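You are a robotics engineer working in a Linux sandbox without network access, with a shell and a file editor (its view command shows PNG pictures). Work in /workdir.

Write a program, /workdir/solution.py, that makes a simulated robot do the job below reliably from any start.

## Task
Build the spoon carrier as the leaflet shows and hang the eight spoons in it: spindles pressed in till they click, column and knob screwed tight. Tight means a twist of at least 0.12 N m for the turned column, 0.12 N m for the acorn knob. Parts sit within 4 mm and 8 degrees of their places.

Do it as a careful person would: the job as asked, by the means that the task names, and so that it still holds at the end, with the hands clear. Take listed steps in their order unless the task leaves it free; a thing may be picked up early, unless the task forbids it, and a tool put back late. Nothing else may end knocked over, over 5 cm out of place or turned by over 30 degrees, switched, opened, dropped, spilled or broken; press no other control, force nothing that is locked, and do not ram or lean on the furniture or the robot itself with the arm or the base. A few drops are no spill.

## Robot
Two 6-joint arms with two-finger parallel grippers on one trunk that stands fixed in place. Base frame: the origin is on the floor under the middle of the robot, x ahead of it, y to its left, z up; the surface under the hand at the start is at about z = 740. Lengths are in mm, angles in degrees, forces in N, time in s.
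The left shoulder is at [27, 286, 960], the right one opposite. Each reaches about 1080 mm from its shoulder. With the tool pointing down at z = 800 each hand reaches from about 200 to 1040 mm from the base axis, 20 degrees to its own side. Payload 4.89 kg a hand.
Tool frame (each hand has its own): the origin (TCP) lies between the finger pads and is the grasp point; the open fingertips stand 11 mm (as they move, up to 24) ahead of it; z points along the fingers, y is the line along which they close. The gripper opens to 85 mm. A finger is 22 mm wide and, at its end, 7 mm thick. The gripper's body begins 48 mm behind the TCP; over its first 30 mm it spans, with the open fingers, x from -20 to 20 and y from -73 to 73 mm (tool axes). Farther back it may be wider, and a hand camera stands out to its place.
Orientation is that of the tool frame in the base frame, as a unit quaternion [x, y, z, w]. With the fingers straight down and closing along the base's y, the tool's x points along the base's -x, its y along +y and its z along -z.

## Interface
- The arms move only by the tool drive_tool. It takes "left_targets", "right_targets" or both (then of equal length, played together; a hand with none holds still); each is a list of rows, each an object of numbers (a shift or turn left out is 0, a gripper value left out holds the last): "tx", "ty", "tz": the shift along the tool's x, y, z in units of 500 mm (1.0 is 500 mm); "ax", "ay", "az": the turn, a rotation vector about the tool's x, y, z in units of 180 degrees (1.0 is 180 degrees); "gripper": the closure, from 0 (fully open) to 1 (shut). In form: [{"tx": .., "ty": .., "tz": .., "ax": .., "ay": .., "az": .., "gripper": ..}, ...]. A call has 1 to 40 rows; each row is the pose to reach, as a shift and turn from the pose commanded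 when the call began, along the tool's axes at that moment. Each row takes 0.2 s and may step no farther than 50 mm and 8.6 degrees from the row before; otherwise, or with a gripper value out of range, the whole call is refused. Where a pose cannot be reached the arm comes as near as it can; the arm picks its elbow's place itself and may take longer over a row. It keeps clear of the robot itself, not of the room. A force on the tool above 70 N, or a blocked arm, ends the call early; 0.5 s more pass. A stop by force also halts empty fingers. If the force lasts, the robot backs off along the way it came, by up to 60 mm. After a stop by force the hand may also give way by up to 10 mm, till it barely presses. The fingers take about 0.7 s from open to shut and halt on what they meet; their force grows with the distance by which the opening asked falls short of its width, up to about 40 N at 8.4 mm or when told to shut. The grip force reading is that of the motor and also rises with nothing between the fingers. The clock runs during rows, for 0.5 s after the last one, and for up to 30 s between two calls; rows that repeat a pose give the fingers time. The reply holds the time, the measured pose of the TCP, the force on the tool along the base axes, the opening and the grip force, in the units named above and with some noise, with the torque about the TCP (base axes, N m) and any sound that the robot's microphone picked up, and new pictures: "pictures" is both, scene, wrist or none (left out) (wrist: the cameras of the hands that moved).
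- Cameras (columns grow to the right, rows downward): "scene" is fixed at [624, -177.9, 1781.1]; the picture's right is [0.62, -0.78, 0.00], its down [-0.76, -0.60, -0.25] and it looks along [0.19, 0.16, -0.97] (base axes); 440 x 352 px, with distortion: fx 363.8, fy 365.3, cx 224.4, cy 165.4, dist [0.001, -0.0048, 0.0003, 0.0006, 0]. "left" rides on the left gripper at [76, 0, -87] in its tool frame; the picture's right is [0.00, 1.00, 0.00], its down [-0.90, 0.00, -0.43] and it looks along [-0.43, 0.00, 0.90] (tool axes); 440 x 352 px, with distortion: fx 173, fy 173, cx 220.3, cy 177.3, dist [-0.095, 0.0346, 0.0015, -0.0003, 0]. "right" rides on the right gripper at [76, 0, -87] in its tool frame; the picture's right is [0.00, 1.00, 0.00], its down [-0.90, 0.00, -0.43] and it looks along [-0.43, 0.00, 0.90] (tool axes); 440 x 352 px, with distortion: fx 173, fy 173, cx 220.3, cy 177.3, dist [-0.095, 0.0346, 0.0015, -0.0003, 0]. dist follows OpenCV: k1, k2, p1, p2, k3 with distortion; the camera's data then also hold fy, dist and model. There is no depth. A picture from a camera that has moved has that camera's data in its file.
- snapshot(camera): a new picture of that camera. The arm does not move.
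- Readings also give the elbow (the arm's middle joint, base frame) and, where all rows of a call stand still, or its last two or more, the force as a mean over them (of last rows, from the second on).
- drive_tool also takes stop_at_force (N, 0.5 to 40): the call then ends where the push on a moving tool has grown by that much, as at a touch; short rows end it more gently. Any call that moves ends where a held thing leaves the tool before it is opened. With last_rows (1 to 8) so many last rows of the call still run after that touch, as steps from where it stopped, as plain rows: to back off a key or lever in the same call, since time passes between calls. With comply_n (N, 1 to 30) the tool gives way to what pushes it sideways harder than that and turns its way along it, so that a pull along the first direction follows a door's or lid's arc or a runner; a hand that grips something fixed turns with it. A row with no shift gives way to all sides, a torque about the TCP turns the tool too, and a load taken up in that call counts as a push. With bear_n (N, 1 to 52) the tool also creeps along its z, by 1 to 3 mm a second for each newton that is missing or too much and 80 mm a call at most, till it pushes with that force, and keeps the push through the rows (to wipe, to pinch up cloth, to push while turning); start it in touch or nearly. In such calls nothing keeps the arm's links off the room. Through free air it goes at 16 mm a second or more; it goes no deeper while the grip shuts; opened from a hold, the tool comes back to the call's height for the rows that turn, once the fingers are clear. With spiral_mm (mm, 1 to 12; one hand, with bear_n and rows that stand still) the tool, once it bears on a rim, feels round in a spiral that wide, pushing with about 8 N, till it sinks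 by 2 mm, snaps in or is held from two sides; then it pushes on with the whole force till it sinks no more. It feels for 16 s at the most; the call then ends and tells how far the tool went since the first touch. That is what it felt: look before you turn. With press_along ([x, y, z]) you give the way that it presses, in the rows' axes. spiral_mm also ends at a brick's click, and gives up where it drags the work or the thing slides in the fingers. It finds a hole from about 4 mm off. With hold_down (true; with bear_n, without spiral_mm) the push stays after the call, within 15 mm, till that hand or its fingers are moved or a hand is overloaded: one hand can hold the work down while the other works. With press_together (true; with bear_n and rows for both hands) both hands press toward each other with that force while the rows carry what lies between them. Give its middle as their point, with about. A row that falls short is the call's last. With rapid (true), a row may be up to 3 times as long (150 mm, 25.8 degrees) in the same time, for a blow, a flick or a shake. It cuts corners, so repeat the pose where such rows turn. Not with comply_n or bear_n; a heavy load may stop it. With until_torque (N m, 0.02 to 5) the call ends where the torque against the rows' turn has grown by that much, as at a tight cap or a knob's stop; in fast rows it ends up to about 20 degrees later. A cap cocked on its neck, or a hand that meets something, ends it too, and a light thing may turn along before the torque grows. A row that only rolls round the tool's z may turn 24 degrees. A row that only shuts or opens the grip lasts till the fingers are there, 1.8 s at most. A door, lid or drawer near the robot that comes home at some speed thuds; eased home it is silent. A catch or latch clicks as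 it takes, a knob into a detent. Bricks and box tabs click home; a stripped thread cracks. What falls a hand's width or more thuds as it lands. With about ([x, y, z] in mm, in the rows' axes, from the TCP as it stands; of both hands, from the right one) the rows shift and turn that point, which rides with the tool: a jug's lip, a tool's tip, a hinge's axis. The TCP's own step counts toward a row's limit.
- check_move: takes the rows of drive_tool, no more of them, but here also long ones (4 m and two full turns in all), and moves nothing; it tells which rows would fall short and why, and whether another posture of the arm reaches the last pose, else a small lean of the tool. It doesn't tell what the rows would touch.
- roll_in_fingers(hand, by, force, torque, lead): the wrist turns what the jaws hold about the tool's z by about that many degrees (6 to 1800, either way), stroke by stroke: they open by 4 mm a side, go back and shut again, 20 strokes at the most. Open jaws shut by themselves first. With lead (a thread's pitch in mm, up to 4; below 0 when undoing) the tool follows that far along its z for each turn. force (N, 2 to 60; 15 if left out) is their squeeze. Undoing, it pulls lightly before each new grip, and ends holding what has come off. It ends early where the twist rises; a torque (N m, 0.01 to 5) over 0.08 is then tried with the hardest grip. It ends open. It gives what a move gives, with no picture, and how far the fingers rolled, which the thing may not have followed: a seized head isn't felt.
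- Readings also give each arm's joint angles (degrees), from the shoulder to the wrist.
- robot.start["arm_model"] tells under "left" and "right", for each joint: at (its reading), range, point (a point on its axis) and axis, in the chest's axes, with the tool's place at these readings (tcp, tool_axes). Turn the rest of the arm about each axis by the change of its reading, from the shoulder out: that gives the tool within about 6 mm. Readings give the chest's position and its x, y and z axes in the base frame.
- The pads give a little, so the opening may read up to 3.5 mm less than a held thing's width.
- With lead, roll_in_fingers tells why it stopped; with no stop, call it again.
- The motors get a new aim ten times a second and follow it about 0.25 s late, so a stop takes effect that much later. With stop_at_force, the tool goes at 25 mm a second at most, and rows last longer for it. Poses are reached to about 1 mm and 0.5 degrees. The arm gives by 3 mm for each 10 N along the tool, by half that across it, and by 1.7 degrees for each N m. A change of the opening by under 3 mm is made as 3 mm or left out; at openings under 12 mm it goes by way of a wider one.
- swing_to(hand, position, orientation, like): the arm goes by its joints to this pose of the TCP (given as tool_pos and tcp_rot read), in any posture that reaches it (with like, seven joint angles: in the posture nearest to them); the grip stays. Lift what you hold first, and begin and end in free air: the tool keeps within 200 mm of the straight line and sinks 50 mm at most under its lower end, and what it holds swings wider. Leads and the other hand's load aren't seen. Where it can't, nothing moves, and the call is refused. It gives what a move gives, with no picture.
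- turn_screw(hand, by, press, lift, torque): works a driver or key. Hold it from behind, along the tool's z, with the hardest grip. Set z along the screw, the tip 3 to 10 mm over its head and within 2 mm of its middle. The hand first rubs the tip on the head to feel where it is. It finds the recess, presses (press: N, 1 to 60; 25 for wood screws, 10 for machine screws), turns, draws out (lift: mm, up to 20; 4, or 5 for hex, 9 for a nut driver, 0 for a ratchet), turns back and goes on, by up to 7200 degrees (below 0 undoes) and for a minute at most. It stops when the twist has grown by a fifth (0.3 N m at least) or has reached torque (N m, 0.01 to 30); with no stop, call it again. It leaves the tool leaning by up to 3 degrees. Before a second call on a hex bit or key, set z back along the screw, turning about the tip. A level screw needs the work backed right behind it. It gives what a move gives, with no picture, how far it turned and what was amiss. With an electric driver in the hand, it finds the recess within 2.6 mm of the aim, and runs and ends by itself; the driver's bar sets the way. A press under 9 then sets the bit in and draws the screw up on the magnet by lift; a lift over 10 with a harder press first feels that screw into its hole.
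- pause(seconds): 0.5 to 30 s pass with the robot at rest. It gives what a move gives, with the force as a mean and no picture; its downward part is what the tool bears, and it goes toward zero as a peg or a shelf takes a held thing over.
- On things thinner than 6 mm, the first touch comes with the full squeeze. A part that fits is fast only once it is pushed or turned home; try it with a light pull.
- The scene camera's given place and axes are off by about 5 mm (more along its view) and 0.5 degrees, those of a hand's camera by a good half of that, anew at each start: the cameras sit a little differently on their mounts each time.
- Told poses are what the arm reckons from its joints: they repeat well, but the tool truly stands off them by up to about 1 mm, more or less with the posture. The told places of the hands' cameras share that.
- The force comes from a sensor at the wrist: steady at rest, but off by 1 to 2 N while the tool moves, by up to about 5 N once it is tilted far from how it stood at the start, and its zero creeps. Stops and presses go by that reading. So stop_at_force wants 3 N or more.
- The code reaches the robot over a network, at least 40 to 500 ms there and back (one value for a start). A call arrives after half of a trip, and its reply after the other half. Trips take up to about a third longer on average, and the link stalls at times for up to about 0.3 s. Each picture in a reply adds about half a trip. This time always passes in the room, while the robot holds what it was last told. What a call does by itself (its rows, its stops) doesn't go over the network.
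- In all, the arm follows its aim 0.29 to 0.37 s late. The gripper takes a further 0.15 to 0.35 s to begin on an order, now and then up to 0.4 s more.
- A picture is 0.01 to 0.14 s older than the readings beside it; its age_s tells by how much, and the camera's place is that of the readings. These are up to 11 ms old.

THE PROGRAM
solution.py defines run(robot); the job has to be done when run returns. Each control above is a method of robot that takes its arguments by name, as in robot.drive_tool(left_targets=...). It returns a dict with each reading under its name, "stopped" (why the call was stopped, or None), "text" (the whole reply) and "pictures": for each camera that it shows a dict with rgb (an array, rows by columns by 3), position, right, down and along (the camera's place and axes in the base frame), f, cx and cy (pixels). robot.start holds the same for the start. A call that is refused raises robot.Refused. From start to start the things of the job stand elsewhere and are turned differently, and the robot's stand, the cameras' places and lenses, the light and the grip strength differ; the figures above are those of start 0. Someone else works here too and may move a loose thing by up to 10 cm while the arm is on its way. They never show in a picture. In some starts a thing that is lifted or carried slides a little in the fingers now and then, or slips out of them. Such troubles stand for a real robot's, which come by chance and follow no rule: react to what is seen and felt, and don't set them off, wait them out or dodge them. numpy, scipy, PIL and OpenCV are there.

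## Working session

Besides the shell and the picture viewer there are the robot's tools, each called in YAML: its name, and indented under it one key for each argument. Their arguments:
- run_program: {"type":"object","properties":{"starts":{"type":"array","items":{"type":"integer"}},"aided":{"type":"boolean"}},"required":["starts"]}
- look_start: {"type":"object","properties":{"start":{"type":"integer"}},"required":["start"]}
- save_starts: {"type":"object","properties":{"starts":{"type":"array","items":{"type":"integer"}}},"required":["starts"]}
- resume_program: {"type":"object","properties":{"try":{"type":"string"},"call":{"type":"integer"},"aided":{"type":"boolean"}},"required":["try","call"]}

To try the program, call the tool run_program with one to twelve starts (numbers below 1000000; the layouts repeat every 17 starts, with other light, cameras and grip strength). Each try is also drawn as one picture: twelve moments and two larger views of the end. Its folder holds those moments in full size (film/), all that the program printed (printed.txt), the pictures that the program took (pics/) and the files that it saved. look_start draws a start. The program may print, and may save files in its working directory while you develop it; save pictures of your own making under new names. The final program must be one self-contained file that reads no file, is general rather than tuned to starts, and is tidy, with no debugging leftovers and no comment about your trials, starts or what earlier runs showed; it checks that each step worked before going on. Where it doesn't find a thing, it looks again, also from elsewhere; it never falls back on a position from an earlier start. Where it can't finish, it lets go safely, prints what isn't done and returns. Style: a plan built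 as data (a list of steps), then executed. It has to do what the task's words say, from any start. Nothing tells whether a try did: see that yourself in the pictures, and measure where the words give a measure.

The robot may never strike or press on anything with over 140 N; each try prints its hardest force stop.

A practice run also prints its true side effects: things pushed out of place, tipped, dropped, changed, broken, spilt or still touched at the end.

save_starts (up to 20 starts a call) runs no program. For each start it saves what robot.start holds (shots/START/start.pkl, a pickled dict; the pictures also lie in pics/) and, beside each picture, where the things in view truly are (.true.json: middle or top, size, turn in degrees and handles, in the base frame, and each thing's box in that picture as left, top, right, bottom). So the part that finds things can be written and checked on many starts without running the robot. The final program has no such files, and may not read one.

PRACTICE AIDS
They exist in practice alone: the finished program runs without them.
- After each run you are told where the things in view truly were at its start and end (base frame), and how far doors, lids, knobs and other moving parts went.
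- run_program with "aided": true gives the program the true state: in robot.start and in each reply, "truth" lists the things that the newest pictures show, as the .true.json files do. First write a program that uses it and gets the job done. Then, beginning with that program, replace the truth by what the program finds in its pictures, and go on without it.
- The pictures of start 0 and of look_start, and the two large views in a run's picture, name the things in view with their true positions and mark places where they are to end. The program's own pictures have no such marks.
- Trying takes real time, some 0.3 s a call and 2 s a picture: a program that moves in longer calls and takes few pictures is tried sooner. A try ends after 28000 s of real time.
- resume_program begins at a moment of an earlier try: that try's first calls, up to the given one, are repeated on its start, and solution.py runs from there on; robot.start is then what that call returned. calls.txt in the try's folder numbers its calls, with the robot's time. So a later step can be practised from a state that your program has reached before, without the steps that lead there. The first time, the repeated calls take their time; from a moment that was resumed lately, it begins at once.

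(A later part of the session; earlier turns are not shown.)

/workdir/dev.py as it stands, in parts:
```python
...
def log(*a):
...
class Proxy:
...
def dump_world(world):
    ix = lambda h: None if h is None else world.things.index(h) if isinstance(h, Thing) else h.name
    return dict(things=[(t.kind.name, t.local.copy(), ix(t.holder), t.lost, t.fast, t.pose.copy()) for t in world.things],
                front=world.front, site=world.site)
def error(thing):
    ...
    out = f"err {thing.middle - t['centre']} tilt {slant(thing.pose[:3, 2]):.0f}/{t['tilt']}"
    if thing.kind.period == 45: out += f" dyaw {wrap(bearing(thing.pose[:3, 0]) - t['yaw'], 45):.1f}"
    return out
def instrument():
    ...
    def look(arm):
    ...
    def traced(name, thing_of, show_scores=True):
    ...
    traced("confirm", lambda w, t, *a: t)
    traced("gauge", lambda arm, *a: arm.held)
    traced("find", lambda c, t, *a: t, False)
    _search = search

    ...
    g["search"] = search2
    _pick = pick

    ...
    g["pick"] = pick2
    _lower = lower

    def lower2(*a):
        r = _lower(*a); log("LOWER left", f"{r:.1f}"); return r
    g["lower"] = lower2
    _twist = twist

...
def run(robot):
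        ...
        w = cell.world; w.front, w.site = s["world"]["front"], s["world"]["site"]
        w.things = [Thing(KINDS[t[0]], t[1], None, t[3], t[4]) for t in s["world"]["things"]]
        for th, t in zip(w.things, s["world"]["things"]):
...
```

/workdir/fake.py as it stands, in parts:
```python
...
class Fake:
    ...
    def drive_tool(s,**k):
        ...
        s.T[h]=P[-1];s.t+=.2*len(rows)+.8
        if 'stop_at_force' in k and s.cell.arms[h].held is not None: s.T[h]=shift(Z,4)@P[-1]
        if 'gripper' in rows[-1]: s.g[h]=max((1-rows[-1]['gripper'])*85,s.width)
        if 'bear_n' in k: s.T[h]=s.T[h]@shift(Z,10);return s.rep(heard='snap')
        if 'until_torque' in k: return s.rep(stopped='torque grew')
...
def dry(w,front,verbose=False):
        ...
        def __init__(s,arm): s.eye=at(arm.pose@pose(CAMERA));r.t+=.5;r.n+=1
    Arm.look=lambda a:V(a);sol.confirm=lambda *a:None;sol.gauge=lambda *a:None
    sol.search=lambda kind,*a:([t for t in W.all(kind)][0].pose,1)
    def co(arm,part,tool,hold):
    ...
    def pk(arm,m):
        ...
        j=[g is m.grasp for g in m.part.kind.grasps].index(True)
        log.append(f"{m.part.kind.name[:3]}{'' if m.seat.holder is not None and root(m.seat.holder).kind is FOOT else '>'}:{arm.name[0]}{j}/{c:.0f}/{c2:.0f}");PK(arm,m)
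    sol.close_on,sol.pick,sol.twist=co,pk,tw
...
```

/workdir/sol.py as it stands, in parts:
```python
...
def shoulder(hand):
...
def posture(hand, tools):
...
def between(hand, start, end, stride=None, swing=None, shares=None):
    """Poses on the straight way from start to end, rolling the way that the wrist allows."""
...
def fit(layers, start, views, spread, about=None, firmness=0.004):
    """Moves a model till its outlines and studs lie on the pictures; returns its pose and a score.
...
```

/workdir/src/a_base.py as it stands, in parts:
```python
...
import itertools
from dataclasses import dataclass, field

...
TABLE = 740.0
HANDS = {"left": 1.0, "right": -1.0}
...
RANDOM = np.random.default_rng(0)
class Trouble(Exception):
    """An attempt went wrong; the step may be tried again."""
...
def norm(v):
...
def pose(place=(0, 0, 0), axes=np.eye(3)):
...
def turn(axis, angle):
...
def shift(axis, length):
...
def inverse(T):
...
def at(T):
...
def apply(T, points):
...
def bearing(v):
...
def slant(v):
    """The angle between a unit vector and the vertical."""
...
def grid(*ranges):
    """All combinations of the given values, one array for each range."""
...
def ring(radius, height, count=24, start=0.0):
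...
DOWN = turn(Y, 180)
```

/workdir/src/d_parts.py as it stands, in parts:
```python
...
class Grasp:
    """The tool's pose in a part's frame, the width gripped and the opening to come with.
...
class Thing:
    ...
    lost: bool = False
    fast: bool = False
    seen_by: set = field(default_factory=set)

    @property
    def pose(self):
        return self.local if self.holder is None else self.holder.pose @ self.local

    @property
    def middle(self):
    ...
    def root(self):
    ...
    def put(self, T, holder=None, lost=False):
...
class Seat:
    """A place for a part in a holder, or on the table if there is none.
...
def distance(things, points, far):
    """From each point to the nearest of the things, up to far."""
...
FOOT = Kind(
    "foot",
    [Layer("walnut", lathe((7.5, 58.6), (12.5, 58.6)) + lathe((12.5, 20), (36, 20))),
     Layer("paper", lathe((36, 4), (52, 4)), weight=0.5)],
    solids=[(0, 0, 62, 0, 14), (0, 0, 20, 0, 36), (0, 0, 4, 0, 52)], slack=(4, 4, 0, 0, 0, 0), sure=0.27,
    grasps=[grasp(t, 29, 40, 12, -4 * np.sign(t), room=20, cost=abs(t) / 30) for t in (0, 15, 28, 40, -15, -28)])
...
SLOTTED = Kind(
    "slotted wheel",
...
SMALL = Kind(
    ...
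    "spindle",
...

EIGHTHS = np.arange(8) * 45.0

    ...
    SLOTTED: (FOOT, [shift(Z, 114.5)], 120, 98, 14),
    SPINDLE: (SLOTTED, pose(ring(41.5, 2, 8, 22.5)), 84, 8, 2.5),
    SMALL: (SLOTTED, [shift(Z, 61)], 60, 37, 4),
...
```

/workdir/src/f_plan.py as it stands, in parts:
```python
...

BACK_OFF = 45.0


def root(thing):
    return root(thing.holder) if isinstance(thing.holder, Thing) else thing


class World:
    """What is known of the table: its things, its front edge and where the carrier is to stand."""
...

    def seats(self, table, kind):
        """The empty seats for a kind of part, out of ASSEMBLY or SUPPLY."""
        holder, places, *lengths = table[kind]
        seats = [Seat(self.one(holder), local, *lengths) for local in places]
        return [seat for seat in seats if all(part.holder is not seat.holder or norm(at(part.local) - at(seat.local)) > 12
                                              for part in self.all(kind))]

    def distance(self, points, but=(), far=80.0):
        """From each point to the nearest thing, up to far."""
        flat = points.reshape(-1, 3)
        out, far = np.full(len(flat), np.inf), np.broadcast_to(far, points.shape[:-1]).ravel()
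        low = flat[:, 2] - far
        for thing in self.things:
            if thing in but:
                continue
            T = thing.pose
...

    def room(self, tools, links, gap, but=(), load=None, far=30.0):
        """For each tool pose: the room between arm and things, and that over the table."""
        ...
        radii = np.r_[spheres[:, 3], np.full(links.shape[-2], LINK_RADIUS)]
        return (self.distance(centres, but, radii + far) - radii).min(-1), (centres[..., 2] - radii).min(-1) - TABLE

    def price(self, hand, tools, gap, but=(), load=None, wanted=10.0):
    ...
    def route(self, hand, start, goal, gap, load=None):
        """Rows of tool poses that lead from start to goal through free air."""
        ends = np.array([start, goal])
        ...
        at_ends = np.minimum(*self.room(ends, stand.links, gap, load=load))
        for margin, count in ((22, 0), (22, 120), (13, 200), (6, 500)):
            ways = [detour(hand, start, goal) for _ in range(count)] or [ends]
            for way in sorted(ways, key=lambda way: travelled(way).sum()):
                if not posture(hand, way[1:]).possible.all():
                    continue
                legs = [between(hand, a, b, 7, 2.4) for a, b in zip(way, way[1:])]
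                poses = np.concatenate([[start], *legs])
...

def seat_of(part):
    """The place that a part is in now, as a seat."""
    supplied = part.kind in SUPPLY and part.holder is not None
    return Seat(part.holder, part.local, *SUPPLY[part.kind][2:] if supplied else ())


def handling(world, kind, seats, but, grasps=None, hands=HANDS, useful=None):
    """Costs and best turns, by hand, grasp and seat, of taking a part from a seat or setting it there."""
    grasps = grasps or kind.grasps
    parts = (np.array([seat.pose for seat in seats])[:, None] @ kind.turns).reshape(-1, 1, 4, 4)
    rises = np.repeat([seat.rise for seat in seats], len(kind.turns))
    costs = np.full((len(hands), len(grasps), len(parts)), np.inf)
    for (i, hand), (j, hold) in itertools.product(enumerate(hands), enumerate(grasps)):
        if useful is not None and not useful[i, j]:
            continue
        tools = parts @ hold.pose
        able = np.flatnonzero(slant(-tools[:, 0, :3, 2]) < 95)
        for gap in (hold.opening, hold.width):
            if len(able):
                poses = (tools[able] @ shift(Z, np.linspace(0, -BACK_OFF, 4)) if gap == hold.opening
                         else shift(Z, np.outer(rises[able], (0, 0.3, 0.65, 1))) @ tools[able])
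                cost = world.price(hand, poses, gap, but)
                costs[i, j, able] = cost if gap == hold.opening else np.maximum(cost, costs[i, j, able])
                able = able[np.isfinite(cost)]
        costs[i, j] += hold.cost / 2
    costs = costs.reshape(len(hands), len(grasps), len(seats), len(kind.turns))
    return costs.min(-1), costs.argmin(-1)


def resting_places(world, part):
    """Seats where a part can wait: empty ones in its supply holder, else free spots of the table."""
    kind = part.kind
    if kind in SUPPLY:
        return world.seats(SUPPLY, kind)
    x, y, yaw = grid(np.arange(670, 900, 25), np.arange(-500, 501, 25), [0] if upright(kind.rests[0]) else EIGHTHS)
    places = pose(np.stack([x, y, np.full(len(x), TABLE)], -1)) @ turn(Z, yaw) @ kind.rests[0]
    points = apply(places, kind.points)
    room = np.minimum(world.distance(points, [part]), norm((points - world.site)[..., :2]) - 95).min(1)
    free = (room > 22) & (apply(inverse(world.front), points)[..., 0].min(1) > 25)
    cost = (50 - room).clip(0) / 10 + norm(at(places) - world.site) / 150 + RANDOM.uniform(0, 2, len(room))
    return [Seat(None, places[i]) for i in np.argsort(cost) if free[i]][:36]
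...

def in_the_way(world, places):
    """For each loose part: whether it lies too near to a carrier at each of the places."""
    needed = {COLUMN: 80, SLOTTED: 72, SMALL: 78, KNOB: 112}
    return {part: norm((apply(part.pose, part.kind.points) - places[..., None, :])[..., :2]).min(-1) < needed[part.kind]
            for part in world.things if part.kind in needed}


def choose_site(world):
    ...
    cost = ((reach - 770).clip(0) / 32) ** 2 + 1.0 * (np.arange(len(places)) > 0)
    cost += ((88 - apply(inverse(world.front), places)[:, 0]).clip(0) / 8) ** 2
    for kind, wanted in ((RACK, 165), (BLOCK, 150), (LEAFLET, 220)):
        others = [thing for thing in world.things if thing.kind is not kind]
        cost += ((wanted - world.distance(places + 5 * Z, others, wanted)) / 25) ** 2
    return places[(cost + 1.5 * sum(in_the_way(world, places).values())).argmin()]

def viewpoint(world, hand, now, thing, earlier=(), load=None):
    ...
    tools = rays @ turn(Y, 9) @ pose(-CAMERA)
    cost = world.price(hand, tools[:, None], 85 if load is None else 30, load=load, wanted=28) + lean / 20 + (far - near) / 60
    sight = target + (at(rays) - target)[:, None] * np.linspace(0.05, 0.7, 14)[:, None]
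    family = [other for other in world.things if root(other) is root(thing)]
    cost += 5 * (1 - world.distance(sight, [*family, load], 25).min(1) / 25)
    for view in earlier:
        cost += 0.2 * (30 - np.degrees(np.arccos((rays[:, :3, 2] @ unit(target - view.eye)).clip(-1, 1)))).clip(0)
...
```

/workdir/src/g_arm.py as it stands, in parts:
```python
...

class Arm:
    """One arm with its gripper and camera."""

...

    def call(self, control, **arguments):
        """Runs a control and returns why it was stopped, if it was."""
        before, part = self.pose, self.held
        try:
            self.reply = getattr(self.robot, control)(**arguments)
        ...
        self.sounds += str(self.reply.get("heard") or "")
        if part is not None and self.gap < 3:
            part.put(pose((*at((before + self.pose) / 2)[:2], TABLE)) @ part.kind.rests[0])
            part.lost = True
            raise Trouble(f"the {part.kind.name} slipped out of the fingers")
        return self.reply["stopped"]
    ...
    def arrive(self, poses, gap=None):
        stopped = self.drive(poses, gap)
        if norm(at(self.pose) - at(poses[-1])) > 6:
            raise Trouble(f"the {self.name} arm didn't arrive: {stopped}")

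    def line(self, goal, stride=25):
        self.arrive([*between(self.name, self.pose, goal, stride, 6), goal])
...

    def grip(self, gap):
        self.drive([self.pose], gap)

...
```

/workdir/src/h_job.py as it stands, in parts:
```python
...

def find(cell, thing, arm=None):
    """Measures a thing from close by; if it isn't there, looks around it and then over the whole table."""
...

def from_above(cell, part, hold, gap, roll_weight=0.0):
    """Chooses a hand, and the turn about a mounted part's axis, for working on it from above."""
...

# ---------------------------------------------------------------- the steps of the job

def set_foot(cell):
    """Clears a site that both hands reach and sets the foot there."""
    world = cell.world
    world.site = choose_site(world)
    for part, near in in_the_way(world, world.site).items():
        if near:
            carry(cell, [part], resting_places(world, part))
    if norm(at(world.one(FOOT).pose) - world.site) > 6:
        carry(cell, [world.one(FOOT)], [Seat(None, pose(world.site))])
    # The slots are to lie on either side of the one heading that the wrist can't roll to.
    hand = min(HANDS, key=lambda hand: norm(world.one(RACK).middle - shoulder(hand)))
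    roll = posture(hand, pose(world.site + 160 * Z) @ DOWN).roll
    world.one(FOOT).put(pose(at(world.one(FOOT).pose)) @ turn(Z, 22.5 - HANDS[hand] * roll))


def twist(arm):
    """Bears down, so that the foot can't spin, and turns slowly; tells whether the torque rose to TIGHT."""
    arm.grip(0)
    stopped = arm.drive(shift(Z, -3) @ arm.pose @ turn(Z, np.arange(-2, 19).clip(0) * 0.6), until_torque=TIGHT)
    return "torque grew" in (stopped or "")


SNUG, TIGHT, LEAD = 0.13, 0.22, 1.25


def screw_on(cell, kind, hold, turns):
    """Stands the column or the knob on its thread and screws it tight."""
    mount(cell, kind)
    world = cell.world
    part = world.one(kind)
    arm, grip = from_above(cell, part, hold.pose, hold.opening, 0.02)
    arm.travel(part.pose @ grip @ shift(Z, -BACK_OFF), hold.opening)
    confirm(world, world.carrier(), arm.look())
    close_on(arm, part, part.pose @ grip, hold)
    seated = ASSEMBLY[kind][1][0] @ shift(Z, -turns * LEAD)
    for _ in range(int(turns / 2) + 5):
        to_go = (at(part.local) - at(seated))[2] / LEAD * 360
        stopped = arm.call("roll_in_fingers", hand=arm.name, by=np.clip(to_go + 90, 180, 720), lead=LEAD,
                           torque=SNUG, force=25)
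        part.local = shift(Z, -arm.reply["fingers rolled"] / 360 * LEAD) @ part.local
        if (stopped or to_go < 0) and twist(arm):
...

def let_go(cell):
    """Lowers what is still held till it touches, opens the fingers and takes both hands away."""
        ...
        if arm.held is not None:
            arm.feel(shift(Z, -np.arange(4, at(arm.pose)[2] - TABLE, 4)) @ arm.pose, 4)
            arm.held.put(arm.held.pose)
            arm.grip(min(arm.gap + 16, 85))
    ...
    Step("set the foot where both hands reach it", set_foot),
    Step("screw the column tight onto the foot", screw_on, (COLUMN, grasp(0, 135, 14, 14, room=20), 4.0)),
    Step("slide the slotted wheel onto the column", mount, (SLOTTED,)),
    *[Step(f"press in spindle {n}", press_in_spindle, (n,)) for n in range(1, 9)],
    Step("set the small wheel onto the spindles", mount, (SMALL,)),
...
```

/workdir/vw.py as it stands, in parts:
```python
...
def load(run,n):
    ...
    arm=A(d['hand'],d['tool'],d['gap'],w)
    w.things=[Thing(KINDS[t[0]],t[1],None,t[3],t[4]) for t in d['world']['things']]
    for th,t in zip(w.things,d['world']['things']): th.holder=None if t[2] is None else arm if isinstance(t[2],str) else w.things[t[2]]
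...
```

```bash
cd /workdir; python - <<'EOF'
p='src/f_plan.py'; s=open(p).read()
def rep(a,b,n=1):
    global s
    assert s.count(a)>=1,a
    s=s.replace(a,b)
rep('''def root(thing):
    return root(thing.holder) if isinstance(thing.holder, Thing) else thing


''','')
i=s.index('    def seats(self, table, kind):'); j=s.index('    def room(self')
s=s[:i]+'''    def seats(self, table, kind):
        """The empty seats for a kind of part, out of ASSEMBLY or SUPPLY."""
        holder, places, *lengths = table[kind]
        taken = [at(part.local) for part in self.all(kind) if part.holder is self.one(holder)]
        return [Seat(self.one(holder), local, *lengths) for local in places
                if all(norm(place - at(local)) > 12 for place in taken)]

    def without(self, *things):
        return [thing for thing in self.things if thing not in things]

    def inland(self, points):
        """How far each point lies behind the table's front edge."""
        return (points - at(self.front)) @ self.front[:3, 0]

'''+s[j:]
rep('''        return (self.distance(centres, but, radii + far) - radii).min(-1), (centres[..., 2] - radii).min(-1) - TABLE
''','''        room = distance(self.without(*but), centres, radii + far) - radii
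        return room.min(-1), (centres[..., 2] - radii).min(-1) - TABLE
''')
rep('''        """Rows of tool poses that lead from start to goal through free air."""''','''        """Rows of tool poses that lead from start to goal through free air, with a load always over the table."""''')
rep('''        for margin, count in ((22, 0), (22, 120), (13, 200), (6, 500)):
            ways = [detour(hand, start, goal) for _ in range(count)] or [ends]
            for way in sorted(ways, key=lambda way: travelled(way).sum()):
                if not posture(hand, way[1:]).possible.all():
                    continue
''','''        for margin, count in ((24, 0), (24, 160), (14, 240), (6, 500)):
            ways = [detour(hand, start, goal) for _ in range(count)] or [ends]
            for way in sorted(ways, key=lambda way: travelled(way).sum()):
                if not posture(hand, way[1:]).possible.all():
                    continue
                if load is not None and self.inland(at(way)).min() < min(*self.inland(at(ends)), 3 * margin):
                    continue
''')
i=s.index('def seat_of(part):'); j=s.index('def in_the_way(')
s=s[:i]+'''def seat_of(part):
    """The place that a part is in now, as a seat."""
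    in_hole = part.kind in SUPPLY and abs(part.pose[2, 2]) > 0.5
    return Seat(part.holder, part.local, *SUPPLY[part.kind][2:] if in_hole else ())


def handling(world, kind, seats, but, grasps=None, hands=HANDS):
    """Costs and best turns, by hand, grasp and seat, of taking a part from a seat or setting it there."""
    grasps = grasps or kind.grasps
    parts = (np.array([seat.pose for seat in seats])[:, None] @ kind.turns).reshape(-1, 1, 4, 4)
    rises = np.repeat([seat.rise for seat in seats], len(kind.turns))
    exacting = np.repeat([seat.in_carrier for seat in seats], len(kind.turns))
    costs = np.full((len(hands), len(grasps), len(parts)), np.inf)
    for (i, hand), (j, hold) in itertools.product(enumerate(hands), enumerate(grasps)):
        tools = parts @ hold.pose
        able = np.flatnonzero((slant(-tools[:, 0, :3, 2]) < 95) & (np.abs(tools[:, 0, 2, 1]) < 0.3)
                              & (hold.firm | ~exacting))
        for gap in (hold.opening, hold.width):
            if len(able):
                poses = (tools[able] @ shift(Z, np.linspace(0, -BACK_OFF, 4)) if gap == hold.opening
                         else shift(Z, np.outer(rises[able], (0, 0.3, 0.65, 1))) @ tools[able])
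                cost = world.price(hand, poses, gap, but)
                costs[i, j, able] = cost if gap == hold.opening else np.maximum(cost, costs[i, j, able])
                able = able[np.isfinite(cost)]
        costs[i, j] += hold.cost / 2
    costs = costs.reshape(len(hands), len(grasps), len(seats), len(kind.turns))
    return costs.min(-1), costs.argmin(-1)


def free_spots(world, part, rest, count=30):
    """Seats on the bare table, near the carrier, for a part that rests in a given way."""
    x, y, yaw = grid(np.arange(670, 900, 25), np.arange(-500, 501, 25), [0] if upright(rest) else EIGHTHS)
    places = pose(np.stack([x, y, np.full(len(x), TABLE)], -1)) @ turn(Z, yaw) @ rest
    points = apply(places, part.kind.points)
    room = distance(world.without(part), points, 80).min(1)
    room = np.minimum(room, norm((points - world.site)[..., :2]).min(1) - 105)
    free = (room > 22) & (world.inland(points).min(1) > 40)
    cost = (50 - room).clip(0) / 10 + norm(at(places) - world.site) / 150 + RANDOM.uniform(0, 2, len(room))
    return [Seat(None, places[i]) for i in np.argsort(cost) if free[i]][:count]


def resting_places(world, part):
    """Seats where a part can wait: empty ones in the holder that it came in, and spots of the table."""
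    seats = world.seats(SUPPLY, part.kind) if part.kind in SUPPLY else []
    if part.kind is SPOON:
        seats += [replace(seat, local=seat.local @ turn(Z, 180)) for seat in seats]
    return seats + [seat for rest in part.kind.rests for seat in free_spots(world, part, rest)]


def plan_move(world, parts, seats, hand_in_use):
    """The next move that brings one of the parts to one of the seats, by way of resting places if need be."""
    kind, hands = parts[0].kind, list(HANDS)
    if not seats:
        raise Trouble(f"there is no free place for the {kind.name}")
    takes, take_turns = (np.concatenate(a, -1) for a in zip(*[handling(world, kind, [seat_of(p)], [p]) for p in parts]))
    takes += np.not_equal(hands, hand_in_use)[:, None, None]
    gives, give_turns = handling(world, kind, seats, parts if len(parts) == 1 else ())
    costs = takes[..., None] + gives[..., None, :]
    pairs = costs.min((0, 1))

    def remoteness(pair):
        hand = hands[costs[:, :, pair[0], pair[1]].min(1).argmin()]
        return norm(at(seats[pair[1]].pose) - shoulder(hand))

    matched = [pair for pair in zip(*linear_sum_assignment(pairs.clip(0, 30) ** 2)) if pairs[pair] < np.inf]
    p, s = max(matched, key=remoteness) if matched else (takes.min((0, 1)).argmin(), 0)
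    direct = costs[..., p, s]
    rests = resting_places(world, parts[p]) if direct.min() > 12 else []
    if rests:
        waits, wait_turns = handling(world, kind, rests, [parts[p]])
        finish = gives.min(-1, keepdims=True)
        for _ in range(3):
            onward = (waits + finish).min((0, 1)) + REGRASP
            finish = np.minimum(finish, (waits + onward).min(-1, keepdims=True))
        indirect = takes[..., p, None] + waits + onward
        if indirect.min() < direct.min():
            h, g, r = np.unravel_index(indirect.argmin(), indirect.shape)
            return Move(hands[h], parts[p], kind.grasps[g], kind.turns[take_turns[h, g, p]],
                        rests[r], kind.turns[wait_turns[h, g, r]])
    if not matched:
        raise Trouble(f"no way was found to take the {kind.name} to its place")
    h, g = np.unravel_index(direct.argmin(), direct.shape)
    return Move(hands[h], parts[p], kind.grasps[g], kind.turns[take_turns[h, g, p]],
                seats[s], kind.turns[give_turns[h, g, s]])


'''+s[j:]
rep('BACK_OFF = 45.0\n','BACK_OFF = 45.0\nREGRASP = 3.0\n')
rep('''    return {part: norm((apply(part.pose, part.kind.points) - places[..., None, :])[..., :2]).min(-1) < needed[part.kind]
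            for part in world.things if part.kind in needed}
''','''    outlines = {part: apply(part.pose, part.kind.points) for part in world.things if part.kind in needed}
    return {part: norm((points - places[..., None, :])[..., :2]).min(-1) < needed[part.kind]
            for part, points in outlines.items()}
''')
rep('apply(inverse(world.front), places)[:, 0]','world.inland(places)')
rep('''        others = [thing for thing in world.things if thing.kind is not kind]
        cost += ((wanted - world.distance(places + 5 * Z, others, wanted)) / 25) ** 2
''','''        cost += ((wanted - distance(world.all(kind), places + 5 * Z, wanted)) / 25) ** 2
''')
rep('''    cost = world.price(hand, tools[:, None], 85 if load is None else 30, load=load, wanted=28) + lean / 20 + (far - near) / 60
''','''    cost = world.price(hand, tools[:, None], 85 if load is None else 30, load=load, wanted=28)
    cost += lean / 20 + (far - near) / 60
''')
rep('''    family = [other for other in world.things if root(other) is root(thing)]
    cost += 5 * (1 - world.distance(sight, [*family, load], 25).min(1) / 25)
''','''    others = [other for other in world.without(load) if other.root is not thing.root]
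    cost += 5 * (1 - distance(others, sight, 25).min(1) / 25)
''')
open(p,'w').write(s)
p='src/a_base.py'; s=open(p).read()
rep('from dataclasses import dataclass, field','from dataclasses import dataclass, field, replace')
open(p,'w').write(s)

p='src/g_arm.py'; s=open(p).read()
rep('''        before, part = self.pose, self.held
''','''        part = self.held
''')
rep('''        if part is not None and self.gap < 3:
            part.put(pose((*at((before + self.pose) / 2)[:2], TABLE)) @ part.kind.rests[0])
            part.lost = True
            raise''','''        if part is not None and (self.gap < 3 or "left the tool" in (self.reply["stopped"] or "")):
            part.put(shift(Z, TABLE - apply(part.pose, part.kind.points)[:, 2].min()) @ part.pose, lost=True)
            raise''')
rep('''        stopped = self.drive(poses, gap)
        if norm(at(self.pose) - at(poses[-1])) > 6:
''','''        stopped = self.drive(poses, gap)
        if not stopped and norm(at(self.pose) - at(poses[-1])) > 3:
            stopped = self.drive(between(self.name, self.pose, poses[-1], 20, 6))
        if norm(at(self.pose) - at(poses[-1])) > 6:
''')
rep('''    def grip(self, gap):
''','''    def lower(self, way, force=4):
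        """Goes straight down till something is touched, by that way at the most."""
        return self.feel(shift(Z, -np.r_[np.arange(0, way, 3), way, way]) @ self.pose, force)

    def bear(self, force, rows, **options):
        """Pushes down with a force and eases off again."""
        if not self.drive([self.pose] * rows, bear_n=force, press_along=(-self.pose[2, :3]).tolist(), **options):
            self.drive([shift(Z, YIELD * force) @ self.pose] * 2)

    def grip(self, gap):
''')
rep('''class Arm:
''','''YIELD = 0.35  # How far the arm gives for each newton.


class Arm:
''')
open(p,'w').write(s)

p='src/h_job.py'; s=open(p).read()
i=s.index('def find(cell'); j=s.index('def from_above(')
s=s[:i]+'''def locate(world, thing, views, area):
    """The best account that the pictures give of a thing: its score, its pose, and its seat if it fell into one."""
    kind = thing.kind
    known = [other for other in world.without(thing) if not other.lost]
    family = [other for other in known if other.root is thing.root]
    others = [other for other in known if other not in family]
    rests = None if thing.holder is None else [shift(Z, at(thing.local)[2])]
    T, score = search(kind, views, others, area, rests, family)
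    accounts = [(score, T, None)]
    if kind in ASSEMBLY and thing.holder is None:
        guesses = [T, thing.pose] + (rods(kind, views, others, area) if kind.slender else [])
        for T, score in (fit_freely(kind, guess, views, others) for guess in guesses):
            accounts.append((0.85 * score - 0.02, T, None))
        seats = world.seats(SUPPLY, kind) if kind in SUPPLY else []
        for seat in seats + (world.seats(ASSEMBLY, kind) if kind is not SPINDLE else []):
            if thing.lost and norm((at(seat.pose) - thing.middle)[:2]) < 60:
                for guess in seat.pose @ turn(Z, [-15, 0, 15] if kind.period == 45 else [0]):
                    T, score = fit(kind.layers, guess, views, (1.5, 1.5, 1, 1, 1, kind.slack[5]), guess, others)
                    accounts.append((score, T, seat))
    score, T, seat = max(accounts, key=lambda account: account[0])
    return score, facing(T, views, others) if kind is SPOON and seat is None else T, seat


def find(cell, thing, arm=None):
    """Measures a thing from close by; if it isn't there, looks around it and then over the whole table."""
    world, arm, views = cell.world, arm or cell.use_nearest(thing), []
    wanted = 3 if thing.kind in SUPPLY or thing.lost else 2
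    for attempt in range(12):
        if attempt in (5, 9) and arm.held is None:
            score, T, _ = locate(world, thing, overview(cell, 60.0), WHOLE_TABLE)
            if score >= 0.6 * thing.kind.sure:
                world.update(thing, T)
            arm, views = cell.use_nearest(thing), []
        arm.travel(viewpoint(world, arm.name, arm.pose, thing, views, arm.held), 85 if arm.held is None else None)
        views.append(arm.look())
        if len(views) < wanted:
            continue
        before = thing.middle
        score, T, seat = locate(world, thing, views[-4:], np.repeat(before[:2], 2) + (-140, 140, -140, 140))
        if score < thing.kind.sure:
            continue
        if seat is not None:
            return thing.put(seat.pose if thing.kind in SUPPLY else T, seat.holder)
        world.update(thing, T)
        if norm(thing.middle - before) < 30:
            return
        views = []
    thing.lost = True
    raise Trouble(f"the {thing.kind.name} wasn't found")


def confirm(world, thing, view):
    """Tells whether one picture shows a thing about where it was, and corrects its pose."""
    slack = np.multiply(thing.kind.slack, (1, 1, 0, 0, 0, 1)).clip(0, 7 if upright(thing.pose) else 1.5)
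    T, score = fit(thing.kind.layers, thing.pose, [view], slack, pose(thing.middle), world.without(thing))
    off = norm(at(T @ thing.kind.middle) - thing.middle)
    if score < 0.8 * thing.kind.sure or off > (12 if thing.kind in DISCS else 6):
        thing.lost = True
    elif thing.kind in DISCS:
        world.update(thing, T)
    return not thing.lost


# ---------------------------------------------------------------- handling

def close_on(arm, part, tool, hold):
    """Brings the open fingers around a part and shuts them."""
    arm.line(tool @ shift(Z, -BACK_OFF + 6))
    if arm.feel(tool @ shift(Z, np.r_[np.linspace(6 - BACK_OFF, 0, 10), 0]), 7) and norm(at(arm.pose) - at(tool)) > 3:
        problem = "the fingers met something on their way to"
    else:
        arm.grip(0)
        if abs(arm.gap - hold.width) < 4:
            return
        problem = "the fingers didn't close properly on"
        arm.grip(hold.opening)
    arm.back_off()
    part.root.lost = True
    part.put(part.pose, lost=True)
    raise Trouble(f"{problem} the {part.kind.name}")


def pick(arm, move):
    part, hold, origin = move.part, move.grasp, seat_of(move.part)
    arm.travel(part.pose @ move.take @ hold.pose @ shift(Z, -BACK_OFF), hold.opening)
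    if not confirm(arm.world, part.root, arm.look()):
        raise Trouble(f"the {part.root.kind.name} isn't where it was")
    close_on(arm, part, part.pose @ move.take @ hold.pose, hold)
    local = inverse(arm.pose) @ part.pose @ move.take
    part.local, part.holder = shift(Y, -at(local @ hold.pose)[1]) @ local, arm
    arm.line(shift(Z, origin.rise) @ arm.pose, 14)


def settle(arm, tool, seat):
    """Lowers the held part by feel till the tool is at a pose; where the part lands on a rim, feels for the hole."""
    def above():
        return at(arm.pose)[2] - at(tool)[2]

    arm.line(shift(Z, seat.depth + 11) @ tool, 18)
    for _ in range(4):
        touched, rim = arm.lower(above() + 7), above()
        if not touched or rim < seat.play or arm.held.kind is SPOON:
            return touched and rim < seat.play
        arm.bear(8, 2, spiral_mm=4)
        if above() > rim - 3:
            break
    return False


def press(arm, deep):
    """Presses the held spindle till it clicks; it gets the hard pushes only where it stands deep enough."""
    for force in (20, 32, 44) if deep else (20,):
        if not arm.clicked:
            arm.bear(force, 7)
    return arm.clicked


def place(cell, seat, give, hold):
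    """Sets the held part into a seat and lets go; where it doesn't go in, it tries on either side of that spot."""
    arm, world = cell.arm, cell.world
    part = arm.held
    watch = seat.holder is not None and part.kind in SUPPLY and slant(-(seat.pose @ hold.pose)[:3, 2]) < 45
    offsets = [(0, 0, 0), (0, 0, 0), (3, 0, 0), (-3, 0, 0), (0, 3, 0), (0, -3, 0)][:6 if part.kind is SPOON else 4]
    for offset in offsets:
        def tool():
            return seat.pose @ give @ pose(offset) @ inverse(part.local)

        arm.travel(shift(Z, seat.rise) @ tool())
        if watch and not confirm(world, seat.holder, arm.look()):
            find(cell, seat.holder, arm)
            continue
        arm.line(shift(Z, seat.rise) @ tool())
        arm.sounds = ""
        seated = settle(arm, tool(), seat)
        if seat.in_carrier and part.kind is SPINDLE:
            seated = press(arm, seated)
        if seated or not seat.in_carrier and offset == offsets[-1]:
            if seated and seat.holder is not None:
                part.put(seat.pose, seat.holder)
            else:
                part.put(part.pose, lost=not seated)
            arm.grip(hold.opening)
            arm.back_off()
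            return
        arm.line(shift(Z, seat.rise) @ tool(), 14)
    raise Trouble(f"the {part.kind.name} didn't go into its place")


def carry(cell, parts, seats):
    """Brings one of the parts to one of the seats; first measures what the working hand hasn't seen yet."""
    world, fresh = cell.world, set()
    for _ in range(12):
        move = plan_move(world, parts, seats, cell.arm.name)
        arm, part, seat = cell.use(move.hand), move.part, move.seat
        if part.holder is None and arm not in fresh:
            find(cell, part, arm)
            if seat.holder is not None:
                find(cell, world.carrier() if seat.in_carrier else seat.holder, cell.use(move.hand))
            fresh.add(arm)
        elif part.holder is not None and arm not in part.holder.seen_by:
            find(cell, part.holder, arm)
            part.holder.seen_by.add(arm)
        else:
            pick(arm, move)
            place(cell, seat, move.give, move.grasp)
            if seat in seats:
                return
            parts, fresh = [part], set()
    raise Trouble(f"the {parts[0].kind.name} didn't get to its place")


def mount(cell, kind, count=1):
    """Sees to it that so many parts of a kind sit in the carrier; a stray one is taken first."""
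    world = cell.world
    while len(world.mounted(kind)) < count:
        parts = [part for part in world.all(kind) if part not in world.mounted(kind)]
        carry(cell, [part for part in parts if part.holder is None][:1] or parts, world.seats(ASSEMBLY, kind))


'''+s[j:]
i=s.index('def set_foot(cell'); j=s.index('def let_go(')
s=s[:i]+'''def set_foot(cell):
    """Clears a site that both hands reach and sets the foot there."""
    world, foot = cell.world, cell.world.one(FOOT)
    world.site = choose_site(world)
    for part, near in in_the_way(world, world.site).items():
        if near:
            carry(cell, [part], resting_places(world, part))
    if norm(at(foot.pose) - world.site) > 6:
        carry(cell, [foot], [Seat(None, pose(world.site))])
    # The slots are to lie on either side of the one heading that the wrist can't roll to.
    hand = min(HANDS, key=lambda hand: norm(world.one(RACK).middle - shoulder(hand)))
    roll = posture(hand, pose(world.site + 160 * Z) @ DOWN).roll
    foot.put(pose((*at(foot.pose)[:2], TABLE)) @ turn(Z, 22.5 - HANDS[hand] * roll))


def stand_knob(cell):
    """Stands the knob up near the site while the carrier isn't in the way, so that it can be taken from above."""
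    knob = cell.world.one(KNOB)
    if not upright(knob.pose):
        carry(cell, [knob], free_spots(cell.world, knob, pose(), 12))


def twist(arm):
    """Bears down, so that the foot can't spin, and turns slowly; tells whether the torque rose to TIGHT."""
    arm.grip(0)
    stopped = arm.drive(shift(Z, -3) @ arm.pose @ turn(Z, np.arange(-2, 19).clip(0) * 0.6), until_torque=TIGHT)
    if not stopped:
        arm.drive([shift(Z, 2.5) @ arm.pose] * 2)
    return "torque grew" in (stopped or "")


def screw_on(cell, kind, hold, turns):
    """Stands the column or the knob on its thread and screws it tight."""
    mount(cell, kind)
    world, part = cell.world, cell.world.one(kind)
    arm, grip = from_above(cell, part, hold)
    arm.travel(part.pose @ grip @ shift(Z, -BACK_OFF), hold.opening)
    if not confirm(world, world.carrier(), arm.look()):
        raise Trouble("the carrier isn't where it was")
    close_on(arm, part, part.pose @ grip, hold)
    seated, stops, tight = ASSEMBLY[kind][1][0] @ shift(Z, -turns * LEAD), 0, False
    for _ in range(int(turns / 2) + 5):
        to_go = (at(part.local) - at(seated))[2] / LEAD * 360
        stopped = arm.call("roll_in_fingers", hand=arm.name, by=float(np.clip(to_go + 90, 180, 720)), lead=LEAD,
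                           torque=SNUG, force=25)
        part.local = shift(Z, -arm.reply["fingers rolled"] / 360 * LEAD) @ part.local
        stops = stops + 1 if "rose to the torque" in (stopped or "") else 0
        tight = (stopped or to_go < 0) and twist(arm) or stops == 2
        if tight:
            break
    arm.grip(hold.opening)
    arm.back_off()
    if not tight:
        raise Trouble(f"the {kind.name} didn't get tight")
    part.local = seated


def clear_hands(cell):
    cell.use(None)


def recover(cell):
    """After a mishap: sets down what is held and looks for what isn't where it was."""
    world, arm = cell.world, cell.arm
    if arm.held is not None:
        part = arm.held
        hold = Grasp(inverse(part.local), arm.gap, arm.gap + 13)
        seats = resting_places(world, part)
        costs, turns = handling(world, part.kind, seats, [part], [hold], [arm.name])
        if not np.isfinite(costs.min()):
            raise Trouble(f"there is nowhere to set down the {part.kind.name}")
        place(cell, seats[costs.argmin()], part.kind.turns[turns.flat[costs.argmin()]], hold)
    for thing in world.things:
        if thing.lost:
            find(cell, world.carrier() if thing.kind is FOOT else thing)


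'''+s[j:]
i=s.index('def from_above('); j=s.index('# ---------------------------------------------------------------- the steps')
s=s[:i]+'''def from_above(cell, part, hold):
    """Chooses a hand, and its pose in a mounted part's frame, for turning that part from above."""
    tools = (part.pose @ part.kind.turns @ hold.pose)[:, None] @ shift(Z, np.linspace(0, -BACK_OFF, 4))
    costs = np.array([cell.world.price(hand, tools, hold.opening, [part]) + 2 * (hand != cell.arm.name)
                      + np.abs(posture(hand, tools[:, 0]).roll) / 50 for hand in HANDS])
    if not np.isfinite(costs.min()):
        raise Trouble(f"no hand reaches the {part.kind.name} from above")
    h, k = np.unravel_index(costs.argmin(), costs.shape)
    return cell.use(list(HANDS)[h]), part.kind.turns[k] @ hold.pose


'''+s[j:]
rep('''# ---------------------------------------------------------------- the steps of the job
''','''# ---------------------------------------------------------------- the steps of the job

LEAD = 1.25  # The pitch of both threads.
SNUG, TIGHT = 0.14, 0.2  # In N m; the task asks for 0.12.

''')
rep('''            arm.feel(shift(Z, -np.arange(4, at(arm.pose)[2] - TABLE, 4)) @ arm.pose, 4)
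''','''            arm.lower(at(arm.pose)[2] - TABLE - 10)
''')
rep('''    Step("screw the column''','''    Step("stand the knob ready", stand_knob),
    Step("screw the column''')
rep('press_in_spindle, (n,))','mount, (SPINDLE, n))')
open(p,'w').write(s)
p='src/g_arm.py'; s=open(p).read()
rep('''    def call(self, control''','''    @property
    def clicked(self):
        return "snap" in self.sounds or "click" in self.sounds

    def call(self, control''')
open(p,'w').write(s)
p='src/d_parts.py'; s=open(p).read()
rep('''EIGHTHS = np''','''DISCS = (FOOT, SLOTTED, SMALL)
EIGHTHS = np''')
rep('''    fast: bool = False
''','')
rep('pose(ring(41.5, 2, 8, 22.5)), 84, 8, 2.5)','pose(ring(41.5, 0, 8, 22.5)), 86, 10, 4.5)')
open(p,'w').write(s)

p='dev.py'; s=open(p).read()
rep('t.lost, t.fast, t.pose','t.lost, False, t.pose')
rep('None, t[3], t[4])','None, t[3])')
rep('''    traced("gauge", lambda arm, *a: arm.held)
''','')
i=s.index('    _search = search'); j=s.index('    _pick = pick')
s=s[:i]+'''    _locate = locate

    def locate2(w, th, *a):
        r = _locate(w, th, *a); log("  locate", th.kind.name, at(r[1] @ th.kind.middle), f"tilt {slant(r[1][:3, 2]):.0f} {r[0]:.2f}", "seat" if r[2] else ""); return r
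    g["locate"] = locate2
'''+s[j:]
rep('''    _lower = lower

    def lower2(*a):
        r = _lower(*a); log("LOWER left", f"{r:.1f}"); return r
    g["lower"] = lower2
''','''    _settle = settle

    def settle2(arm, tool, seat):
        r = _settle(arm, tool, seat); log("SETTLE", r, at(arm.pose) - at(tool)); return r
    g["settle"] = settle2
''')
rep('''    if thing.kind.period == 45: out''','''    if thing.kind is SPOON: out += f" yaw {bearing(thing.pose[:3, 0]):.0f},{bearing(thing.pose[:3, 2]):.0f}/{t['yaw']} xz {thing.pose[2, 0]:.1f}"
    if thing.kind.period == 45: out''')
open(p,'w').write(s)
p='vw.py'; s=open(p).read()
rep('None,t[3],t[4])','None,t[3])')
open(p,'w').write(s)
p='fake.py'; s=open(p).read()
rep("sol.confirm=lambda *a:None;sol.gauge=lambda *a:None","sol.confirm=lambda *a:True")
rep("sol.search=lambda kind,*a:([t for t in W.all(kind)][0].pose,1)","sol.locate=lambda w,t,*a:(1,t.pose,None)")
rep("s.T[h]=shift(Z,4)@P[-1]","s.T[h]=shift(Z,7)@P[-1];return s.rep(stopped='force') if len(rows)<21 or norm(at(D[-1]))<.1 else (s.T.__setitem__(h,P[-1]) or s.rep())")
rep("s.T[h]=s.T[h]@shift(Z,10);return s.rep(heard='snap')","return s.rep(heard='snap',stopped='x')")
rep("m.seat.holder is not None and root(m.seat.holder).kind is FOOT","m.seat.in_carrier")
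open(p,'w').write(s)
EOF
sh build.sh; nproc; for i in 0 1 2 3 4 5 6 7 8 9 10 11 12 13 14 15 16; do echo $i; done | OMP_NUM_THREADS=1 xargs -P 4 -n 1 python fake.py 2>&1 | cut -c1-330
```

```text
2
1 OK [692. -16.] 1042s 64pics cpu60 foo>:l4/0/0 kno>:r14/2/1 col:l10/1/0 slo:l0/0/0 spi:l0/0/0 spi:l0/0/0 spi:l0/0/0 spi:l0/0/0 spi:l0/0/0 spi:l1/0/0 spi:l0/0/0 spi:l3/1/2 sma:l0/0/0 kno:r0/0/0 spo:r0/3/1 spo:r0/0/2 spo:r3/2/2 spo:r3/0/1 spo:r4/2/2 spo:r3/0/1 spo:r4/2/1 spo:r3/0/1
2 OK [692.  32.] 1030s 64pics cpu68 foo>:l0/0/0 kno>:l4/0/0 col:l2/0/0 slo:l0/0/0 spi:l0/0/0 spi:l0/0/0 spi:l0/0/0 spi:l0/0/0 spi:l0/0/0 spi:l0/0/0 spi:l0/0/0 spi:l3/1/2 sma:l0/0/0 kno:l0/0/0 spo:r0/3/2 spo:r0/3/2 spo:r2/3/2 spo:r4/2/2 spo:r4/2/2 spo:r3/0/1 spo:r4/2/1 spo:r3/0/1
3 OK [692. -16.] 1125s 70pics cpu99 sma>:l0/0/0 foo>:l5/0/0 kno>:l13/0/0 col>:l19/3/2 col:r2/0/0 slo:r0/0/0 spi:l0/0/0 spi:l0/0/0 spi:l0/0/0 spi:l0/0/0 spi:l0/0/0 spi:l0/0/0 spi:l0/0/0 spi:l3/1/2 sma:l0/0/0 kno:l0/0/0 spo:r0/3/1 spo:r0/3/2 spo:r3/2/2 spo:r3/0/1 spo:r4/2/2 spo:r3/0/1 spo:r4/2/1 spo:r3/0/1
0 OK [692. -16.] 1113s 70pics cpu101 sma>:l0/0/0 foo>:l4/0/0 kno>:r13/2/0 col>:l82/5/4 col:l10/0/0 slo:l0/0/0 spi:l1/0/0 spi:l0/0/0 spi:l0/0/0 spi:l0/0/0 spi:l0/0/0 spi:l1/0/0 spi:l1/0/0 spi:l3/1/2 sma:l0/0/0 kno:r0/0/0 spo:r0/3/1 spo:r0/3/2 spo:r3/2/2 spo:r4/2/2 spo:r4/2/2 spo:r3/0/1 spo:r4/2/1 spo:r3/0/1
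4 OK [696.  -8.] 1033s 63pics cpu62 kno>:r23/2/2 col:l2/0/0 slo:l0/0/0 spi:l1/0/0 spi:l0/0/0 spi:l0/0/0 spi:l0/0/0 spi:l0/0/0 spi:l1/0/0 spi:l1/0/0 spi:l3/1/2 sma:l0/0/0 kno:l0/0/0 spo:r0/3/1 spo:r0/3/2 spo:r3/3/2 spo:r4/2/2 spo:r3/3/1 spo:r0/3/0 spo:l2/0/2 spo:l4/1/1
5 OK [692.  16.] 1069s 67pics cpu68 sma>:r0/0/0 foo>:r4/0/0 kno>:l13/0/0 col:l10/3/0 slo:l0/0/0 spi:l0/0/0 spi:l0/0/0 spi:l0/0/0 spi:l0/0/0 spi:l0/0/0 spi:l0/0/0 spi:l0/0/0 spi:l3/1/2 sma:r0/0/0 kno:r0/0/0 spo:r0/3/1 spo:r0/3/2 spo:r2/3/2 spo:r4/2/2 spo:r4/2/2 spo:r3/1/1 spo:r4/2/1 spo:r3/1/1
7 OK [692. -16.] 1069s 67pics cpu63 sma>:l0/0/0 foo>:l0/0/0 kno>:r3/1/0 col:l2/0/0 slo:l0/0/0 spi:l1/0/0 spi:l0/0/0 spi:l0/0/0 spi:l0/0/0 spi:l0/0/0 spi:l1/0/0 spi:l1/0/0 spi:l3/1/2 sma:l0/0/0 kno:r0/0/0 spo:r0/3/1 spo:r0/3/2 spo:r3/2/2 spo:r4/2/2 spo:r4/2/2 spo:r3/0/1 spo:r4/2/1 spo:r3/0/1
6 OK [692. -16.] 1136s 70pics cpu95 sma>:l0/0/0 foo>:l5/1/0 kno>:l12/0/0 col>:r5/3/1 col:r2/0/0 slo:r0/1/0 spi:l1/0/0 spi:l0/0/0 spi:l0/0/0 spi:l0/0/0 spi:l0/0/0 spi:l1/0/0 spi:l1/0/0 spi:l3/1/2 sma:r0/0/0 kno:l0/0/0 spo:r0/3/1 spo:r0/3/2 spo:r3/2/2 spo:r4/2/2 spo:r4/2/2 spo:r3/0/1 spo:r4/2/1 spo:r3/0/1
8 OK [692.  56.] 1115s 72pics cpu92 sma>:l0/0/0 foo>:l5/0/0 kno>:l7/1/1 kno>:l13/0/0 col:l17/3/2 slo:l0/0/0 spi:l1/0/0 spi:l0/0/0 spi:l0/0/0 spi:l0/0/0 spi:l0/0/0 spi:l1/0/0 spi:l1/0/0 spi:l3/1/2 sma:l0/0/0 kno:l1/1/1 spo:r0/3/2 spo:r0/3/1 spo:r3/3/1 spo:r4/2/2 spo:r3/1/1 spo:l5/1/2 spo:r4/2/1 spo:r3/0/1
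9 OK [684.  88.] 1114s 72pics cpu114 col>:l2/0/0 foo>:l4/1/0 kno>:r15/3/1 kno>:r13/0/0 col:l2/0/0 slo:l0/0/0 spi:l0/0/0 spi:l0/0/0 spi:l0/0/0 spi:l0/0/0 spi:l0/0/0 spi:l1/0/0 spi:l1/0/0 spi:l3/1/2 sma:l0/0/0 kno:l1/1/1 spo:l0/3/1 spo:l3/3/2 spo:l4/2/2 spo:r0/3/1 spo:r4/2/2 spo:r4/2/1 spo:r3/0/1 spo:l3/1/1
10 OK [692.   8.] 1084s 70pics cpu98 sma>:l0/0/0 foo>:l5/0/0 kno>:l13/0/0 col>:l5/1/1 col:l2/0/0 slo:l0/0/0 spi:l0/0/0 spi:l0/0/0 spi:l0/0/0 spi:l0/0/0 spi:l0/0/0 spi:l0/0/0 spi:l0/0/0 spi:l3/1/2 sma:l0/0/0 kno:l0/0/0 spo:r0/3/1 spo:r0/3/2 spo:r2/3/2 spo:r4/2/2 spo:r4/2/2 spo:r3/1/1 spo:r4/2/1 spo:r3/1/1
12 While trying to stand the knob ready: no way was found to take the knob to its place.
While trying to stand the knob ready: no way was found to take the knob to its place.
While trying to stand the knob ready: no way was found to take the knob to its place.
While trying to stand the knob ready: no way was found to take the knob to its place.
While trying to stand the knob ready: no way was found to take the knob to its place.
While trying to stand the knob ready: no way was found to take the knob to its place.
FAIL [692.  24.] 28s 3pics cpu63 foo>:l0/0/0
11 OK [692. -16.] 1074s 67pics cpu90 foo>:l4/0/0 kno>:l14/0/1 col>:l5/1/1 col:r2/0/0 slo:l0/0/0 spi:l0/0/0 spi:l0/0/0 spi:l0/0/0 spi:l0/0/0 spi:l0/0/0 spi:l1/0/0 spi:l0/0/0 spi:l3/1/2 sma:l0/0/0 kno:l0/0/0 spo:r0/3/1 spo:r0/3/2 spo:r3/2/2 spo:r4/2/2 spo:r4/2/2 spo:r3/0/1 spo:r4/2/1 spo:r3/0/1
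13 OK [692.  56.] 1103s 69pics cpu67 foo>:l0/0/0 kno>:l8/1/1 kno>:r13/0/0 col:l2/0/0 slo:l0/0/0 spi:l0/0/0 spi:l0/0/0 spi:l0/0/0 spi:l0/0/0 spi:l0/0/0 spi:l0/0/0 spi:l0/0/0 spi:l3/1/2 sma:l0/0/0 kno:l0/0/0 spo:r0/3/1 spo:r0/0/2 spo:r3/2/1 spo:r4/2/2 spo:r3/0/1 spo:l4/1/2 spo:r4/2/1 spo:r3/0/1
14 OK [684.  88.] 1051s 66pics cpu58 kno>:l13/0/0 foo>:l3/1/1 col:l16/2/1 slo:l0/0/0 spi:l0/0/0 spi:l0/0/0 spi:l0/0/0 spi:l0/0/0 spi:l0/0/0 spi:l0/0/0 spi:l0/0/0 spi:l3/1/2 sma:l0/0/0 kno:l0/0/0 spo:r0/3/1 spo:r0/3/1 spo:r4/2/2 spo:r4/2/2 spo:l3/3/2 spo:r4/2/1 spo:r3/1/1 spo:l3/1/1
15 OK [692. -16.] 1083s 67pics cpu53 foo>:l0/0/0 kno>:r4/0/0 col>:r34/1/1 col:l10/0/0 slo:l0/0/0 spi:l0/0/0 spi:l0/0/0 spi:l0/0/0 spi:l0/0/0 spi:l0/0/0 spi:l0/0/0 spi:l0/0/0 spi:l3/1/2 sma:l0/0/0 kno:r0/0/0 spo:r0/3/1 spo:r2/3/3 spo:r3/3/2 spo:r3/1/1 spo:r4/2/2 spo:r3/0/1 spo:r4/2/1 spo:r2/0/1
16 OK [692. -16.] 1091s 70pics cpu57 foo>:l0/0/0 kno>:l16/2/1 kno>:l13/0/0 col>:l34/1/1 col:l10/0/0 slo:l0/0/0 spi:l0/0/0 spi:l0/0/0 spi:l0/0/0 spi:l0/0/0 spi:l0/0/0 spi:l1/0/0 spi:l1/0/0 spi:l3/1/2 sma:l0/0/0 kno:l0/0/0 spo:r0/3/1 spo:r0/0/2 spo:r3/2/2 spo:r3/0/1 spo:r4/2/2 spo:r3/0/1 spo:r4/2/1 spo:r3/0/1
```

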